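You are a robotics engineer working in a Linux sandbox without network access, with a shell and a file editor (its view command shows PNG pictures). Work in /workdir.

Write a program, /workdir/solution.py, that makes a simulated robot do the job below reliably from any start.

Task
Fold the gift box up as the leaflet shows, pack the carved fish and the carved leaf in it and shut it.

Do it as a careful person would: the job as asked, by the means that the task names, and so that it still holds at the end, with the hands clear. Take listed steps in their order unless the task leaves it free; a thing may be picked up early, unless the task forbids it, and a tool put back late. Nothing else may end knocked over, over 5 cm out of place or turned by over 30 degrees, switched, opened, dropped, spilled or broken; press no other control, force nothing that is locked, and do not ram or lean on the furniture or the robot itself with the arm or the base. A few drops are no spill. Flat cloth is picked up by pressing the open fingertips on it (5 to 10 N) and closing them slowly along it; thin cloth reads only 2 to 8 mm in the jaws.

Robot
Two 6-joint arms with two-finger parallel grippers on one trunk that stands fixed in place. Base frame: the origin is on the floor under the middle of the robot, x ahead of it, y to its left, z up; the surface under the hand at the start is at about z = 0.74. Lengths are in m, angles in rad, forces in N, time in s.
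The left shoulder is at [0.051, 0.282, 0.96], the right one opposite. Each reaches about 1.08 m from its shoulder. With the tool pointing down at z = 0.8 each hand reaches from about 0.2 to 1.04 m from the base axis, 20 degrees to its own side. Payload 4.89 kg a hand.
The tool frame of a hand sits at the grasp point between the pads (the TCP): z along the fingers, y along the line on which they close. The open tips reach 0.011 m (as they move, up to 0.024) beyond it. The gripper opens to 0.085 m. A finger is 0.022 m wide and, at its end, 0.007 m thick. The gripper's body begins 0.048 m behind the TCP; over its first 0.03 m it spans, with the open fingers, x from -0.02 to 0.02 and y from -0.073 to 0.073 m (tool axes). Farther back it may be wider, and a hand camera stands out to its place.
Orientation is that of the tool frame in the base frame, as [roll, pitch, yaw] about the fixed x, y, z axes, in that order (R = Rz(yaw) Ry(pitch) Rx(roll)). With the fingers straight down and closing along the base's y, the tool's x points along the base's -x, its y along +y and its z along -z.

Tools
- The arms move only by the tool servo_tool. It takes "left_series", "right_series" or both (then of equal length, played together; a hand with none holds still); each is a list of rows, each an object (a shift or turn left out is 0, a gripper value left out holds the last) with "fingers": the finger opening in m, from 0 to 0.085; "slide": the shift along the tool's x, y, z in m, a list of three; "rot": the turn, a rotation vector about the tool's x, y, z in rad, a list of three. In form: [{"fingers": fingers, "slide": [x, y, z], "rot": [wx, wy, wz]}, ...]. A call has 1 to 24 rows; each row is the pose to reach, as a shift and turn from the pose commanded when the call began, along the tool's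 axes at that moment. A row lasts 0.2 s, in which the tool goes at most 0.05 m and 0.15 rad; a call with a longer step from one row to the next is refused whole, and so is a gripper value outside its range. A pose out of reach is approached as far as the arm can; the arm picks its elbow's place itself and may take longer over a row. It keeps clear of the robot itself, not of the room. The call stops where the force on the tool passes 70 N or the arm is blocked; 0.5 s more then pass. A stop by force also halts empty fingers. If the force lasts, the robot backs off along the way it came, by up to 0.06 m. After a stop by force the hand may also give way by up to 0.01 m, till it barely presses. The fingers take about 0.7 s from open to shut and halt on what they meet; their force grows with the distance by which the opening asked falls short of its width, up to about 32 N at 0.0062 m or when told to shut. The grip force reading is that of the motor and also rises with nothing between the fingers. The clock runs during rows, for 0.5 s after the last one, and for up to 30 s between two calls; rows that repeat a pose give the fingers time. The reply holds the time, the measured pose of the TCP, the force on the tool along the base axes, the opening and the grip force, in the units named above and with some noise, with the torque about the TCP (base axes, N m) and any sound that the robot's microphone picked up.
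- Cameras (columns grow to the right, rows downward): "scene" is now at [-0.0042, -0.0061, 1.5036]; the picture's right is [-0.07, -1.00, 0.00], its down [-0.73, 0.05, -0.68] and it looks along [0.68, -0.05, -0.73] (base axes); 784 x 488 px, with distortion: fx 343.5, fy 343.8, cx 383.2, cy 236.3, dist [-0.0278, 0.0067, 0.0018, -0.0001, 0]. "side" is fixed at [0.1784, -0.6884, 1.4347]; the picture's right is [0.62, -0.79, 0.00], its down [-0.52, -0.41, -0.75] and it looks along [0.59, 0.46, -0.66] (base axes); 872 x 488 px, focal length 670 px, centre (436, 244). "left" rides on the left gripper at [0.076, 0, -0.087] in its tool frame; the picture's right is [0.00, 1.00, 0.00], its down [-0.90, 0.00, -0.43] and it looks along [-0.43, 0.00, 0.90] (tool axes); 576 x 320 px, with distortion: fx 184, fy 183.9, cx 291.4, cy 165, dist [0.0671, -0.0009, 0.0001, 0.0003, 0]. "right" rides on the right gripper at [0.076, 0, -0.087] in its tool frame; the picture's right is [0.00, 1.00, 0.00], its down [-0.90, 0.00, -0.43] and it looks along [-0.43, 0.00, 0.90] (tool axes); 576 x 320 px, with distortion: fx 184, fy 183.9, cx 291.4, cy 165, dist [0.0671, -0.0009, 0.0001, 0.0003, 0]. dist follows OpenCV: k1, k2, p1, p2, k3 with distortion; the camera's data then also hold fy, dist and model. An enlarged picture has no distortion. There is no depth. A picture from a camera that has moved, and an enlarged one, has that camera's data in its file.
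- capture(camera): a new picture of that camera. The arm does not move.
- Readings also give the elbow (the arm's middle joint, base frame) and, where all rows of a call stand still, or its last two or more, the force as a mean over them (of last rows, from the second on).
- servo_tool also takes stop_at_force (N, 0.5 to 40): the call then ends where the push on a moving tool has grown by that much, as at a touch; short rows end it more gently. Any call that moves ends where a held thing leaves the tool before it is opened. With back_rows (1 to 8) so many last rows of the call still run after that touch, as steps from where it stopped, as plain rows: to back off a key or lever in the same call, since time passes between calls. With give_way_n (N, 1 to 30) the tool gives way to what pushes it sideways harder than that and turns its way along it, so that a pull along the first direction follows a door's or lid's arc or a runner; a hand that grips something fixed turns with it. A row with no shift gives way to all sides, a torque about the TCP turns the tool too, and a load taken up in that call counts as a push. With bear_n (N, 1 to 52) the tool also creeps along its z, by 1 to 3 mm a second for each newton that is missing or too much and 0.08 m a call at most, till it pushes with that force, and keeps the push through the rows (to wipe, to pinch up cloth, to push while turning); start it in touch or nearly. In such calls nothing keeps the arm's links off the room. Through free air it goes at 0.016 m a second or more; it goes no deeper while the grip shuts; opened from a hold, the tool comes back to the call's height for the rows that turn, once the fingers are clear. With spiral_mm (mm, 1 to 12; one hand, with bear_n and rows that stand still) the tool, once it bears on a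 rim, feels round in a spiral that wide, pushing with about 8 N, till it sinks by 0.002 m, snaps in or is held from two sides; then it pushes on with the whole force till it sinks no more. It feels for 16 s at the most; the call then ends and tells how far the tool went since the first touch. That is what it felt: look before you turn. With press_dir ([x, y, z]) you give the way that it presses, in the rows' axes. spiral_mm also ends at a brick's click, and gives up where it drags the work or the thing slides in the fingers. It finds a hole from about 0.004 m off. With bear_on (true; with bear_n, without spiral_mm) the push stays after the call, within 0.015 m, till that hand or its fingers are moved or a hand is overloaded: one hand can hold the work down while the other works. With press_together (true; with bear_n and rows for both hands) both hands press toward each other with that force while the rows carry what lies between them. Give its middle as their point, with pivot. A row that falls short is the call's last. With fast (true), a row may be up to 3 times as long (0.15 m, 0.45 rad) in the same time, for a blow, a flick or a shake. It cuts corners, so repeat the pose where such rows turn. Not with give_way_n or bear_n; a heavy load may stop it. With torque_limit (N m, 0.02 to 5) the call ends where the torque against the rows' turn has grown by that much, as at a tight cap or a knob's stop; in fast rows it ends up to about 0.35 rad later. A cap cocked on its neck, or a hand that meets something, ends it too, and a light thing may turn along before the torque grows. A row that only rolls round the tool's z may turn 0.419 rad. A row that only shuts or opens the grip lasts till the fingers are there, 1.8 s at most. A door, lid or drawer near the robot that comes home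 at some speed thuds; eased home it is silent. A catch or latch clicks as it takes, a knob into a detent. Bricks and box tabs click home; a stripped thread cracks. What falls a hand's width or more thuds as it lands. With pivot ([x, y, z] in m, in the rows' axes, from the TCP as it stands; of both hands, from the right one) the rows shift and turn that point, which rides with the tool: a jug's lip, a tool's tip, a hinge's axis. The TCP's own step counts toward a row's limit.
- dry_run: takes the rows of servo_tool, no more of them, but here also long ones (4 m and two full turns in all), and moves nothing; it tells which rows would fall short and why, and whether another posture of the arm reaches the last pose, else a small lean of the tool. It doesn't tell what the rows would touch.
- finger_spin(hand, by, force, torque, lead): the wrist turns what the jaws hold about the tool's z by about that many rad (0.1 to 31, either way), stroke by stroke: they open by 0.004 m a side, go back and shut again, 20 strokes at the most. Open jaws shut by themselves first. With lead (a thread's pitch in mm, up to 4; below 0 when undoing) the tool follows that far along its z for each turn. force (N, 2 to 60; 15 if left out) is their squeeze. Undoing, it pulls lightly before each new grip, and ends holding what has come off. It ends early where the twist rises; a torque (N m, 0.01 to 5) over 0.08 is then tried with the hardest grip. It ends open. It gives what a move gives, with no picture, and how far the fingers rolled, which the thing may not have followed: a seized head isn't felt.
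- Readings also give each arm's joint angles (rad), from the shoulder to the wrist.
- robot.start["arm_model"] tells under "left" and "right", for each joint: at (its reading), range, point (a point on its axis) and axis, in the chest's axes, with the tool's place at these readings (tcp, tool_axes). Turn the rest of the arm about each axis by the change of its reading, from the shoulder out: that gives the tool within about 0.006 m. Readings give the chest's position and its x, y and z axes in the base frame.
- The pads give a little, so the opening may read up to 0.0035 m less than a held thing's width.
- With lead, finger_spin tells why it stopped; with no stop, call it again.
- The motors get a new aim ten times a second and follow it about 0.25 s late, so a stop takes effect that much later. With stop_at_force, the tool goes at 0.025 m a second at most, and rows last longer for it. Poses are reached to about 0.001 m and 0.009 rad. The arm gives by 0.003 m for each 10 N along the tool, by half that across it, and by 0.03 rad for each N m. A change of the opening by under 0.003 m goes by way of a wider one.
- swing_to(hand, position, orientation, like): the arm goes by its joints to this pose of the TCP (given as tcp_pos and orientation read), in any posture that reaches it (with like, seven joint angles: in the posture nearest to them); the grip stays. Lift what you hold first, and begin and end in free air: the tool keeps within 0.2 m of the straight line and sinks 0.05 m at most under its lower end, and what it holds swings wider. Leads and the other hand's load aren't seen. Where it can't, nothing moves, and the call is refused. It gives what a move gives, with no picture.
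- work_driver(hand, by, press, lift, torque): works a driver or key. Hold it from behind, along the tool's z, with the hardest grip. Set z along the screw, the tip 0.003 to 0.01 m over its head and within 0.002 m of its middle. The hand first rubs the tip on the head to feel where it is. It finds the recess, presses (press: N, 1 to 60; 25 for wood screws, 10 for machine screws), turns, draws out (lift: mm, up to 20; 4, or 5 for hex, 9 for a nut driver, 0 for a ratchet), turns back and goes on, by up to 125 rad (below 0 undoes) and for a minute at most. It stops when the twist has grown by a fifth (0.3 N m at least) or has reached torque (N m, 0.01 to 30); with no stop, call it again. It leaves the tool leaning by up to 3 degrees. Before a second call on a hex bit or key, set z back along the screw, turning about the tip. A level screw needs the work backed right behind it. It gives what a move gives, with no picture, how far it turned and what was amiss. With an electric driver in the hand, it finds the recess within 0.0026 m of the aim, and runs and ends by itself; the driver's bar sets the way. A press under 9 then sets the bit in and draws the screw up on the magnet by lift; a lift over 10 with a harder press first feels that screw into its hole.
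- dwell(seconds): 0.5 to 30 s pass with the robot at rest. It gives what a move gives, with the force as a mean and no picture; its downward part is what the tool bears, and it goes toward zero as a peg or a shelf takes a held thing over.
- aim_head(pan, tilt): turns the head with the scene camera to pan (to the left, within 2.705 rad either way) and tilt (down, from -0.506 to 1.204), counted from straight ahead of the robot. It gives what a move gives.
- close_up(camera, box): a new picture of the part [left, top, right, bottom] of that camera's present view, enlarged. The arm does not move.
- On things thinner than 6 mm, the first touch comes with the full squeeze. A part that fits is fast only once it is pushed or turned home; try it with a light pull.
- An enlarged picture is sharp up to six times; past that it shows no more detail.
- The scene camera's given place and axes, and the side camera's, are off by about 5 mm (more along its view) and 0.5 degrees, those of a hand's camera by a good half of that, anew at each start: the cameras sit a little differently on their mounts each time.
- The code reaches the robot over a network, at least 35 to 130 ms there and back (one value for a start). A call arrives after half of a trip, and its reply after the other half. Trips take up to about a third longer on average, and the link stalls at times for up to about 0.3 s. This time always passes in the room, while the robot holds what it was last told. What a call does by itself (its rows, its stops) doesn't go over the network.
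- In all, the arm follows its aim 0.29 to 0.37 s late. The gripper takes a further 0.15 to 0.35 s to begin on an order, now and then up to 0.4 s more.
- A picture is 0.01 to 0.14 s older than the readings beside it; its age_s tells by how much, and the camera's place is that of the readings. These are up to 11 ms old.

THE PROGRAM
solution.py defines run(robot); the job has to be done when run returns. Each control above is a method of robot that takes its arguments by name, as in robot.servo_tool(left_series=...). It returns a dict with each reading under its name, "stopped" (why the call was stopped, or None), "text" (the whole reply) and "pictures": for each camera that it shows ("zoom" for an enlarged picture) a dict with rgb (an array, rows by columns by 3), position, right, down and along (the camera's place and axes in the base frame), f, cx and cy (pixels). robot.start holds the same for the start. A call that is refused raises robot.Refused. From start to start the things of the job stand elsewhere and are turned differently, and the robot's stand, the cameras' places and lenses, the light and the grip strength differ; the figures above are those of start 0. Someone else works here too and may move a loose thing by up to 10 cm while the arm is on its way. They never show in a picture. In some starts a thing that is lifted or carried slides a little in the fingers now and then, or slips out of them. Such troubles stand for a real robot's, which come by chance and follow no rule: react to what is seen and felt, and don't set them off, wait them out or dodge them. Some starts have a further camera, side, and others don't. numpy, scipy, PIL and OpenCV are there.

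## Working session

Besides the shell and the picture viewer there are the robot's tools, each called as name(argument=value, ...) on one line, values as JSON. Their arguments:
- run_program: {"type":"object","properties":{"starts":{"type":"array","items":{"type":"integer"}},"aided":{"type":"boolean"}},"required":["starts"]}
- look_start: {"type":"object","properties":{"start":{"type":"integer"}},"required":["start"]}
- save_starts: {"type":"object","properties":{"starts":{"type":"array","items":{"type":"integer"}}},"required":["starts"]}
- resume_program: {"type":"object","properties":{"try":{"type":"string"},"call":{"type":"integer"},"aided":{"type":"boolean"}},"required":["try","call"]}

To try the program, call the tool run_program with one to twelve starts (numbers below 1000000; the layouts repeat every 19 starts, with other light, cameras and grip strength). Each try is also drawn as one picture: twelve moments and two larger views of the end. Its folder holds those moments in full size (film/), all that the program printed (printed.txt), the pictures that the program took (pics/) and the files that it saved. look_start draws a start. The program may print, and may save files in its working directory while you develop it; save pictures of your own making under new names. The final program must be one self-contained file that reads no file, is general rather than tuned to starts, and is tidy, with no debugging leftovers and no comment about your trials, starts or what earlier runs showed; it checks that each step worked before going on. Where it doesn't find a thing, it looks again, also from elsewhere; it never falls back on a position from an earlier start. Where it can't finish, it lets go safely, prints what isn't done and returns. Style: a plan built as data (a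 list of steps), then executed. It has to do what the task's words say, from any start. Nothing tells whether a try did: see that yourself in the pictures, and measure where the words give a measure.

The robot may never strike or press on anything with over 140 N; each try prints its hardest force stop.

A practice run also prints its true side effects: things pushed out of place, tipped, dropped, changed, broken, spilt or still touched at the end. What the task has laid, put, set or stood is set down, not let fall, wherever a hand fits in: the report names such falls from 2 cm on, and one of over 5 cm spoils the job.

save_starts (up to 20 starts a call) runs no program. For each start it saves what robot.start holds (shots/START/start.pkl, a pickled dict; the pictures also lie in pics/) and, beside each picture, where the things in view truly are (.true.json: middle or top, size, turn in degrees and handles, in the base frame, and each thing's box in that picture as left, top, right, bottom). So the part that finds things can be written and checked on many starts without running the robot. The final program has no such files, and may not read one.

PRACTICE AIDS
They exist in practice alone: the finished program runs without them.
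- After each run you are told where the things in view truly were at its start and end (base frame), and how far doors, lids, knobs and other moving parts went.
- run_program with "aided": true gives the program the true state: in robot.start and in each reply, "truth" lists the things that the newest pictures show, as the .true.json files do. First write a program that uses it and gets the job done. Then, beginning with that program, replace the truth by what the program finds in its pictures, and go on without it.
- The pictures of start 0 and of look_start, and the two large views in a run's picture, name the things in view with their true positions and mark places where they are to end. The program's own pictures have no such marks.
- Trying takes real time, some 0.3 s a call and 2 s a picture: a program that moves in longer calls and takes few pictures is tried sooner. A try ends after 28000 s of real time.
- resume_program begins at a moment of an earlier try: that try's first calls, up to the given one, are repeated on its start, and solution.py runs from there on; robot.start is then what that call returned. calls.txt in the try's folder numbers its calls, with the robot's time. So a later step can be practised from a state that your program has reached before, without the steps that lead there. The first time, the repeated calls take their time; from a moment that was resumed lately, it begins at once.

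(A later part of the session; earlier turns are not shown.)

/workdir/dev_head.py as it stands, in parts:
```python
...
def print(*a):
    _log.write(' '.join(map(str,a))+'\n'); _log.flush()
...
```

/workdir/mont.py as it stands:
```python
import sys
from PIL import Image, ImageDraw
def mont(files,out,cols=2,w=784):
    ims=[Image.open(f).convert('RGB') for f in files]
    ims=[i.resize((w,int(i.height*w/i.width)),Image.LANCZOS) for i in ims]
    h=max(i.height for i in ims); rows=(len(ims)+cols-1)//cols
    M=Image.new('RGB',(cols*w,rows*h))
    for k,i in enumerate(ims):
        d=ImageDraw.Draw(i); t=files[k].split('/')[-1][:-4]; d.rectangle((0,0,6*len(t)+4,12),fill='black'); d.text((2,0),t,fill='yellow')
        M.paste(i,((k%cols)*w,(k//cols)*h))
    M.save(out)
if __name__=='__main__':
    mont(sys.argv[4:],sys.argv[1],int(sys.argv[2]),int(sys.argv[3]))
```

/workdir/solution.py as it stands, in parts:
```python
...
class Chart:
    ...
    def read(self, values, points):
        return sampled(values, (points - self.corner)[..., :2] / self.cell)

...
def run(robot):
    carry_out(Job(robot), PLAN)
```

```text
truly, at the end (base frame, m): gift box middle [0.628, -0.114, 0.741], turned -92.0 degrees; carved fish middle [0.622, -0.152, 0.752], turned 149.0 degrees; gift box inside top [0.629, -0.114, 0.743], turned -92.0 degrees; carved leaf middle [0.627, -0.077, 0.752], turned 150.0 degrees; duster middle [0.686, 0.399, 0.758], its own corners [[0.747, 0.461, 0.741], [0.788, 0.343, 0.753], [0.56, 0.338, 0.741], [0.644, 0.506, 0.741]], 34% lying open; gift box right front ear middle [0.562, -0.17, 0.764], turned to 89.6 degrees (shut 90.0, open 0.0); gift box right side middle [0.625, -0.201, 0.764], turned to 89.3 degrees (shut 90.0, open 0.0); gift box right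 lid wing middle [0.627, -0.197, 0.769], turned to 87.5 degrees (shut 90.0, open 0.0); gift box wall top middle [0.564, -0.112, 0.786], turned to 91.1 degrees (shut 90.0, open 0.0); gift box front wall middle [0.561, -0.112, 0.764], turned to 89.3 degrees (shut 90.0, open 0.0); gift box lid flap middle [0.571, -0.112, 0.767], turned to 90.4 degrees (shut 90.0, open 0.0); gift box inner wall middle [0.568, -0.112, 0.764], turned to 88.0 degrees (shut 90.0, open 0.0); gift box right back ear middle [0.688, -0.177, 0.764], turned to 91.0 degrees (shut 90.0, open 0.0); gift box lid middle [0.632, -0.114, 0.786], turned to 89.9 degrees (shut 90.0, open 0.0); gift box back wall middle [0.694, -0.116, 0.764], turned to 90.6 degrees (shut 90.0, open 0.0); gift box left front ear middle [0.566, -0.054, 0.764], turned to 89.6 degrees (shut 90.0, open 0.0)
truly, parts that move: gift box inner wall turns from 90 (shut) to 0 (open) degrees: 0 at the start, 0 to 108.2 on the way, 88 at the end; gift box wall top turns from 90 (shut) to 0 (open) degrees: -0 at the start, -0 to 117 on the way, 91.1 at the end; gift box right front ear turns from 90 (shut) to 0 (open) degrees: -0 at the start, -78.9 to 160.7 on the way, 89.6 at the end; gift box front wall turns from 90 (shut) to 0 (open) degrees: -0 at the start, -0 to 90.6 on the way, 89.3 at the end; gift box left front ear turns from 90 (shut) to 0 (open) degrees: -0 at the start, -78.5 to 160.2 on the way, 89.6 at the end; gift box right side turns from 90 (shut) to 0 (open) degrees: 0 at the start, 0 to 161.3 on the way, 89.3 at the end; gift box left side turns from 90 (shut) to 0 (open) degrees: 0 at the start, -0.1 to 161 on the way, 89.3 at the end; gift box right back ear turns from 90 (shut) to 0 (open) degrees: 0 at the start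, -78.8 to 172 on the way, 91 at the end
The box is folded, packed and shut.

start 4025: the program ran to its end; ended at 418 s after 210 calls; force stops 0; side effects: none; picture: runs/058_start4025/film.png
truly, at the start (base frame, m): gift box middle [0.695, -0.155, 0.741], turned -72.0 degrees; carved fish middle [0.701, 0.079, 0.758], turned -4.0 degrees; gift box inside top [0.697, -0.154, 0.743], turned -72.0 degrees; carved leaf middle [0.705, 0.163, 0.758], turned -4.0 degrees; gift box right front ear middle [0.641, -0.286, 0.741], turned to -0.0 degrees (shut 90.0, open 0.0); gift box right side middle [0.728, -0.259, 0.741], turned to 0.0 degrees (shut 90.0, open 0.0); gift box front wall middle [0.61, -0.181, 0.741], turned to -0.0 degrees (shut 90.0, open 0.0); gift box wall top middle [0.586, -0.189, 0.741], turned to -0.0 degrees (shut 90.0, open 0.0); gift box inner wall middle [0.561, -0.197, 0.741], turned to -0.0 degrees (shut 90.0, open 0.0); gift box right back ear middle [0.813, -0.232, 0.741], turned to 0.0 degrees (shut 90.0, open 0.0); duster middle [0.686, 0.399, 0.758], its own corners [[0.747, 0.462, 0.741], [0.788, 0.343, 0.753], [0.56, 0.338, 0.741], [0.644, 0.506, 0.741]], 34% lying open; order board middle [0.704, 0.121, 0.744], turned -4.0 degrees; gift box back wall middle [0.781, -0.128, 0.741], turned to -0.0 degrees (shut 90.0, open 0.0); gift box left front ear middle [0.575, -0.078, 0.741], turned to -0.0 degrees (shut 90.0, open 0.0); gift box right lid wing middle [0.893, -0.196, 0.741], turned to 0.0 degrees (shut 90.0, open 0.0); gift box left side middle [0.662, -0.05, 0.741], turned to 0.0 degrees (shut 90.0, open 0.0)
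truly, at the end (base frame, m): gift box middle [0.622, -0.161, 0.741], turned -90.0 degrees; carved fish middle [0.629, -0.197, 0.752], turned -30.0 degrees; gift box inside top [0.624, -0.161, 0.743], turned -90.0 degrees; carved leaf middle [0.625, -0.121, 0.752], turned -31.0 degrees; gift box right front ear middle [0.558, -0.218, 0.764], turned to 89.6 degrees (shut 90.0, open 0.0); duster middle [0.686, 0.399, 0.758], its own corners [[0.747, 0.462, 0.741], [0.788, 0.343, 0.753], [0.56, 0.338, 0.741], [0.644, 0.506, 0.741]], 34% lying open; gift box right lid wing middle [0.623, -0.243, 0.769], turned to 87.4 degrees (shut 90.0, open 0.0); gift box right side middle [0.621, -0.247, 0.764], turned to 89.1 degrees (shut 90.0, open 0.0); gift box wall top middle [0.558, -0.16, 0.787], turned to 88.8 degrees (shut 90.0, open 0.0); gift box front wall middle [0.555, -0.16, 0.764], turned to 89.3 degrees (shut 90.0, open 0.0); gift box lid flap middle [0.565, -0.16, 0.767], turned to 90.3 degrees (shut 90.0, open 0.0); gift box inner wall middle [0.562, -0.16, 0.765], turned to 90.3 degrees (shut 90.0, open 0.0); gift box lid middle [0.627, -0.161, 0.786], turned to 90.0 degrees (shut 90.0, open 0.0); gift box right back ear middle [0.684, -0.223, 0.764], turned to 92.5 degrees (shut 90.0, open 0.0); gift box left front ear middle [0.559, -0.102, 0.764], turned to 89.6 degrees (shut 90.0, open 0.0); gift box back wall middle [0.688, -0.161, 0.764], turned to 90.5 degrees (shut 90.0, open 0.0)
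truly, parts that move: gift box right front ear turns from 90 (shut) to 0 (open) degrees: -0 at the start, -78.8 to 160.2 on the way, 89.6 at the end; gift box right side turns from 90 (shut) to 0 (open) degrees: 0 at the start, -0.1 to 161.4 on the way, 89.1 at the end; gift box front wall turns from 90 (shut) to 0 (open) degrees: -0 at the start, -0 to 90.6 on the way, 89.3 at the end; gift box wall top turns from 90 (shut) to 0 (open) degrees: -0 at the start, -0 to 116.3 on the way, 88.8 at the end; gift box inner wall turns from 90 (shut) to 0 (open) degrees: -0 at the start, -0 to 109.4 on the way, 90.3 at the end; gift box right back ear turns from 90 (shut) to 0 (open) degrees: 0 at the start, -78.8 to 172.1 on the way, 92.5 at the end; gift box back wall turns from 90 (shut) to 0 (open) degrees: -0 at the start, -1.1 to 90.6 on the way, 90.5 at the end; gift box left front ear turns from 90 (shut) to 0 (open) degrees: -0 at the start, -78.8 to 157.7 on the way, 89.6 at the end
The box is folded, packed and shut.

start 4026: the program ran to its end; ended at 424 s after 221 calls; force stops 0; side effects: none; picture: runs/058_start4026/film.png
truly, at the start (base frame, m): gift box middle [0.577, -0.076, 0.741], turned 158.0 degrees; carved fish middle [0.748, 0.296, 0.758], turned -149.0 degrees; gift box inside top [0.577, -0.078, 0.743], turned 158.0 degrees; carved leaf middle [0.793, 0.225, 0.758], turned -149.0 degrees; orange t-shirt middle [0.791, 0.477, 0.783], its own corners (two of the hem, then the upper outer ends) [[0.8, 0.383, 0.744], [0.774, 0.487, 0.742], [0.919, 0.397, 0.752], [0.725, 0.412, 0.741]], the middle of its top edge [0.824, 0.587, 0.744], 12% lying open; order board middle [0.77, 0.26, 0.744], turned -149.0 degrees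; gift box back wall middle [0.545, -0.159, 0.741], turned to -0.0 degrees (shut 90.0, open 0.0); gift box right back ear middle [0.444, -0.119, 0.741], turned to 0.0 degrees (shut 90.0, open 0.0); gift box right side middle [0.476, -0.036, 0.741], turned to 0.0 degrees (shut 90.0, open 0.0); gift box lid middle [0.514, -0.238, 0.741], turned to -0.0 degrees (shut 90.0, open 0.0); gift box left back ear middle [0.646, -0.199, 0.741], turned to 0.0 degrees (shut 90.0, open 0.0); gift box left side middle [0.679, -0.117, 0.741], turned to 0.0 degrees (shut 90.0, open 0.0); duster middle [0.586, 0.499, 0.758], its own corners [[0.647, 0.561, 0.741], [0.688, 0.443, 0.753], [0.46, 0.438, 0.741], [0.544, 0.606, 0.741]], 34% lying open; gift box front wall middle [0.61, 0.007, 0.741], turned to -0.0 degrees (shut 90.0, open 0.0); gift box right lid wing middle [0.421, -0.204, 0.741], turned to 0.0 degrees (shut 90.0, open 0.0); gift box left lid wing middle [0.604, -0.276, 0.741], turned to 0.0 degrees (shut 90.0, open 0.0)
truly, at the end (base frame, m): gift box middle [0.524, -0.029, 0.741], turned -90.0 degrees; carved fish middle [0.522, -0.064, 0.752], turned 150.0 degrees; gift box inside top [0.526, -0.029, 0.743], turned -90.0 degrees; carved leaf middle [0.529, 0.007, 0.752], turned 150.0 degrees; duster middle [0.586, 0.499, 0.758], its own corners [[0.647, 0.561, 0.741], [0.688, 0.443, 0.753], [0.46, 0.438, 0.741], [0.544, 0.606, 0.741]], 34% lying open; orange t-shirt middle [0.791, 0.477, 0.783], its own corners (two of the hem, then the upper outer ends) [[0.8, 0.383, 0.744], [0.774, 0.487, 0.742], [0.919, 0.397, 0.752], [0.725, 0.412, 0.741]], the middle of its top edge [0.824, 0.587, 0.744], 12% lying open; gift box right side middle [0.524, -0.116, 0.764],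 turned to 89.1 degrees (shut 90.0, open 0.0); gift box right lid wing middle [0.526, -0.112, 0.769], turned to 87.4 degrees (shut 90.0, open 0.0); gift box right front ear middle [0.46, -0.087, 0.764], turned to 89.6 degrees (shut 90.0, open 0.0); gift box right back ear middle [0.587, -0.091, 0.764], turned to 90.9 degrees (shut 90.0, open 0.0); order board middle [0.77, 0.26, 0.744], turned -149.0 degrees; gift box left side middle [0.525, 0.058, 0.764], turned to 89.1 degrees (shut 90.0, open 0.0); gift box left lid wing middle [0.526, 0.054, 0.769], turned to 87.4 degrees (shut 90.0, open 0.0); gift box wall top middle [0.461, -0.029, 0.787], turned to 88.5 degrees (shut 90.0, open 0.0); gift box lid middle [0.529, -0.029, 0.786], turned to 89.8 degrees (shut 90.0, open 0.0)
truly, parts that move: gift box back wall turns from 90 (shut) to 0 (open) degrees: -0 at the start, -1.1 to 90.6 on the way, 90.6 at the end; gift box right back ear turns from 90 (shut) to 0 (open) degrees: 0 at the start, -78.9 to 172 on the way, 90.9 at the end; gift box right side turns from 90 (shut) to 0 (open) degrees: 0 at the start, 0 to 161.4 on the way, 89.1 at the end; gift box lid turns from 90 (shut) to 0 (open) degrees: -0 at the start, -0.3 to 89.8 on the way, 89.8 at the end; gift box left back ear turns from 90 (shut) to 0 (open) degrees: 0 at the start, -78.8 to 172 on the way, 91.5 at the end; gift box left side turns from 90 (shut) to 0 (open) degrees: 0 at the start, -0.1 to 161.4 on the way, 89.1 at the end; gift box front wall turns from 90 (shut) to 0 (open) degrees: -0 at the start, -0 to 90.6 on the way, 89.3 at the end; gift box right lid wing turns from 90 (shut) to 0 (open) degrees: 0 at the start, -0.1 to 94.6 on the way, 87.4 at the end
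The box is folded, packed and shut.

start 4027: the program ran to its end; ended at 407 s after 209 calls; force stops 0; side effects: none; picture: runs/058_start4027/film.png
truly, at the start (base frame, m): gift box middle [0.725, 0.018, 0.741], turned -83.0 degrees; carved fish middle [0.627, 0.278, 0.758], turned -104.0 degrees; gift box inside top [0.726, 0.018, 0.743], turned -83.0 degrees; carved leaf middle [0.709, 0.258, 0.758], turned -104.0 degrees; duster middle [0.686, 0.499, 0.758], its own corners [[0.747, 0.562, 0.741], [0.788, 0.443, 0.753], [0.56, 0.438, 0.741], [0.644, 0.606, 0.741]], 34% lying open; gift box right front ear middle [0.647, -0.102, 0.741], turned to -0.0 degrees (shut 90.0, open 0.0); gift box inner wall middle [0.585, 0.0, 0.741], turned to 0.0 degrees (shut 90.0, open 0.0); gift box wall top middle [0.61, 0.003, 0.741], turned to -0.0 degrees (shut 90.0, open 0.0); gift box front wall middle [0.636, 0.006, 0.741], turned to -0.0 degrees (shut 90.0, open 0.0); gift box right side middle [0.738, -0.091, 0.741], turned to 0.0 degrees (shut 90.0, open 0.0); order board middle [0.668, 0.267, 0.744], turned -104.0 degrees; orange t-shirt middle [0.891, 0.477, 0.783], its own corners (two of the hem, then the upper outer ends) [[0.9, 0.383, 0.744], [0.874, 0.487, 0.742], [1.019, 0.397, 0.752], [0.825, 0.413, 0.741]], the middle of its top edge [0.924, 0.587, 0.744], 12% lying open; gift box left front ear middle [0.62, 0.114, 0.741], turned to -0.0 degrees (shut 90.0, open 0.0); gift box right back ear middle [0.826, -0.079, 0.741], turned to 0.0 degrees (shut 90.0, open 0.0)
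truly, at the end (base frame, m): gift box middle [0.628, -0.034, 0.741], turned -91.0 degrees; carved fish middle [0.635, -0.071, 0.752], turned -28.0 degrees; gift box inside top [0.63, -0.034, 0.743], turned -91.0 degrees; carved leaf middle [0.626, 0.005, 0.752], turned -30.0 degrees; duster middle [0.686, 0.499, 0.758], its own corners [[0.747, 0.562, 0.741], [0.788, 0.443, 0.753], [0.56, 0.438, 0.741], [0.644, 0.606, 0.741]], 34% lying open; order board middle [0.668, 0.267, 0.744], turned -104.0 degrees; gift box right side middle [0.626, -0.121, 0.764], turned to 89.1 degrees (shut 90.0, open 0.0); gift box right lid wing middle [0.628, -0.117, 0.769], turned to 87.4 degrees (shut 90.0, open 0.0); gift box right front ear middle [0.564, -0.091, 0.764], turned to 89.6 degrees (shut 90.0, open 0.0)
truly, parts that move: gift box right front ear turns from 90 (shut) to 0 (open) degrees: -0 at the start, -78.9 to 157.4 on the way, 89.6 at the end; gift box inner wall turns from 90 (shut) to 0 (open) degrees: 0 at the start, 0 to 108.2 on the way, 91.3 at the end; gift box wall top turns from 90 (shut) to 0 (open) degrees: -0 at the start, -0 to 118 on the way, 87.8 at the end; gift box front wall turns from 90 (shut) to 0 (open) degrees: -0 at the start, -0 to 90.6 on the way, 89.3 at the end; gift box right side turns from 90 (shut) to 0 (open) degrees: 0 at the start, -0.1 to 161.3 on the way, 89.1 at the end; gift box left front ear turns from 90 (shut) to 0 (open) degrees: -0 at the start, -78.9 to 158.5 on the way, 89.6 at the end; gift box right back ear turns from 90 (shut) to 0 (open) degrees: 0 at the start, -78.9 to 172 on the way, 90.9 at the end; gift box left side turns from 90 (shut) to 0 (open) degrees: 0 at the start, -0.1 to 161.3 on the way, 89.1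 at the end
The box is folded, packed and shut.

start 4028: the program ran to its end; ended at 440 s after 217 calls; force stops 0; side effects: none; picture: runs/058_start4028/film.png
truly, at the start (base frame, m): gift box middle [0.763, -0.146, 0.741], turned 99.0 degrees; carved fish middle [0.705, 0.243, 0.758], turned -173.0 degrees; gift box inside top [0.761, -0.147, 0.743], turned 99.0 degrees; carved leaf middle [0.717, 0.16, 0.758], turned -173.0 degrees; gift box lid middle [0.592, -0.173, 0.741], turned to -0.0 degrees (shut 90.0, open 0.0); gift box back wall middle [0.675, -0.16, 0.741], turned to -0.0 degrees (shut 90.0, open 0.0); gift box left lid wing middle [0.604, -0.271, 0.741], turned to 0.0 degrees (shut 90.0, open 0.0); gift box left back ear middle [0.692, -0.268, 0.741], turned to 0.0 degrees (shut 90.0, open 0.0); gift box lid flap middle [0.513, -0.185, 0.741], turned to 0.0 degrees (shut 90.0, open 0.0); gift box right lid wing middle [0.574, -0.076, 0.741], turned to 0.0 degrees (shut 90.0, open 0.0); duster middle [0.636, 0.449, 0.758], its own corners [[0.697, 0.511, 0.741], [0.738, 0.393, 0.753], [0.51, 0.388, 0.741], [0.594, 0.556, 0.741]], 34% lying open; order board middle [0.71, 0.201, 0.744], turned -173.0 degrees; gift box right back ear middle [0.659, -0.052, 0.741], turned to 0.0 degrees (shut 90.0, open 0.0); gift box left side middle [0.78, -0.254, 0.741], turned to 0.0 degrees (shut 90.0, open 0.0); orange t-shirt middle [0.841, 0.427, 0.783], its own corners (two of the hem, then the upper outer ends) [[0.85, 0.333, 0.744], [0.824, 0.437, 0.742], [0.969, 0.347, 0.752], [0.775, 0.362, 0.741]], the middle of its top edge [0.874, 0.537, 0.744], 12% lying open; gift box right side middle [0.746, -0.038, 0.741], turned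 to 0.0 degrees (shut 90.0, open 0.0)
truly, at the end (base frame, m): gift box middle [0.58, -0.087, 0.741], turned -92.0 degrees; carved fish middle [0.575, -0.123, 0.752], turned 149.0 degrees; gift box inside top [0.581, -0.087, 0.743], turned -92.0 degrees; carved leaf middle [0.581, -0.052, 0.752], turned 150.0 degrees; duster middle [0.636, 0.449, 0.758], its own corners [[0.697, 0.511, 0.741], [0.738, 0.393, 0.753], [0.51, 0.388, 0.741], [0.594, 0.556, 0.741]], 34% lying open; gift box right lid wing middle [0.579, -0.17, 0.77], turned to 87.4 degrees (shut 90.0, open 0.0); gift box right side middle [0.577, -0.174, 0.764], turned to 89.1 degrees (shut 90.0, open 0.0); gift box right back ear middle [0.641, -0.15, 0.764], turned to 91.2 degrees (shut 90.0, open 0.0); gift box wall top middle [0.516, -0.085, 0.787], turned to 89.1 degrees (shut 90.0, open 0.0); gift box lid flap middle [0.523, -0.085, 0.768], turned to 90.8 degrees (shut 90.0, open 0.0); gift box lid middle [0.584, -0.087, 0.786], turned to 89.4 degrees (shut 90.0, open 0.0); gift box front wall middle [0.513, -0.085, 0.764], turned to 89.3 degrees (shut 90.0, open 0.0); gift box inner wall middle [0.52, -0.085, 0.764], turned to 90.0 degrees (shut 90.0, open 0.0); order board middle [0.71, 0.201, 0.744], turned -173.0 degrees; orange t-shirt middle [0.841, 0.427, 0.783], its own corners (two of the hem, then the upper outer ends) [[0.85, 0.333, 0.744], [0.824, 0.437, 0.742], [0.969, 0.347, 0.752], [0.775, 0.362, 0.741]], the middle of its top edge [0.874, 0.537, 0.744], 12% lying open; gift box back wall middle [0.646, -0.089, 0.764], turned to 90.6 degrees (shut 90.0, open 0.0)
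truly, parts that move: gift box lid turns from 90 (shut) to 0 (open) degrees: -0 at the start, -0.3 to 89.4 on the way, 89.4 at the end; gift box back wall turns from 90 (shut) to 0 (open) degrees: -0 at the start, -1.1 to 90.6 on the way, 90.6 at the end; gift box left lid wing turns from 90 (shut) to 0 (open) degrees: 0 at the start, 0 to 101.4 on the way, 87.4 at the end; gift box left back ear turns from 90 (shut) to 0 (open) degrees: 0 at the start, -78.5 to 172.1 on the way, 92.5 at the end; gift box lid flap turns from 90 (shut) to 0 (open) degrees: 0 at the start, 0 to 110.1 on the way, 90.8 at the end; gift box right lid wing turns from 90 (shut) to 0 (open) degrees: 0 at the start, -0.3 to 101.5 on the way, 87.4 at the end; gift box right back ear turns from 90 (shut) to 0 (open) degrees: 0 at the start, -78.9 to 172.1 on the way, 91.2 at the end; gift box left side turns from 90 (shut) to 0 (open) degrees: 0 at the start, 0 to 161 on the way, 89.1 at the end
The box is folded, packed and shut.
```

```bash
cd /workdir; cmp solution.py bak/final_057.py && cmp solution.py runs/058_start4028/solution.py && echo same; grep -nE "open\(|pickle|imwrite|truth|note\(|import os|time\.sleep" solution.py; python3 - <<'E'
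import ast,re,glob,subprocess
s=open('solution.py').read(); t=ast.parse(s)
names={n.name for n in ast.walk(t) if isinstance(n,(ast.FunctionDef,ast.ClassDef))}|{n.id for n in ast.walk(t) if isinstance(n,ast.Name) and isinstance(n.ctx,ast.Store)}|{a.asname or a.name for n in ast.walk(t) if isinstance(n,(ast.Import,ast.ImportFrom)) for a in n.names}
print('used once:',[n for n in names if len(re.findall(r'\b'+n+r'\b',s))<2])
for f in ast.walk(t):
    if isinstance(f,ast.FunctionDef):
        st={n.id for n in ast.walk(f) if isinstance(n,ast.Name) and isinstance(n.ctx,ast.Store)}|{a.arg for a in f.args.args}; ld={n.id for n in ast.walk(f) if isinstance(n,ast.Name) and isinstance(n.ctx,ast.Load)}
        if st-ld-{'_','self'}: print(f.name,st-ld-{'_'})
subprocess.run(['python3','mont.py','pics/m_058.png','5','300',*[sorted(glob.glob(d+'/pics/*_zoom.png'))[-1] for d in sorted(glob.glob('runs/058_*'))]])
E
```

```text
same
used once: []
```

View /workdir/pics/m_058.png

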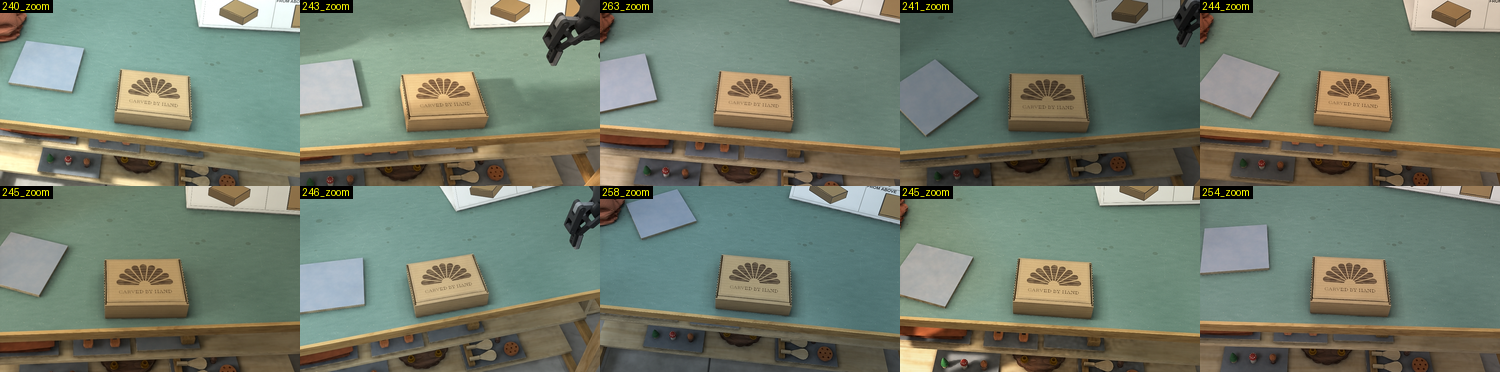

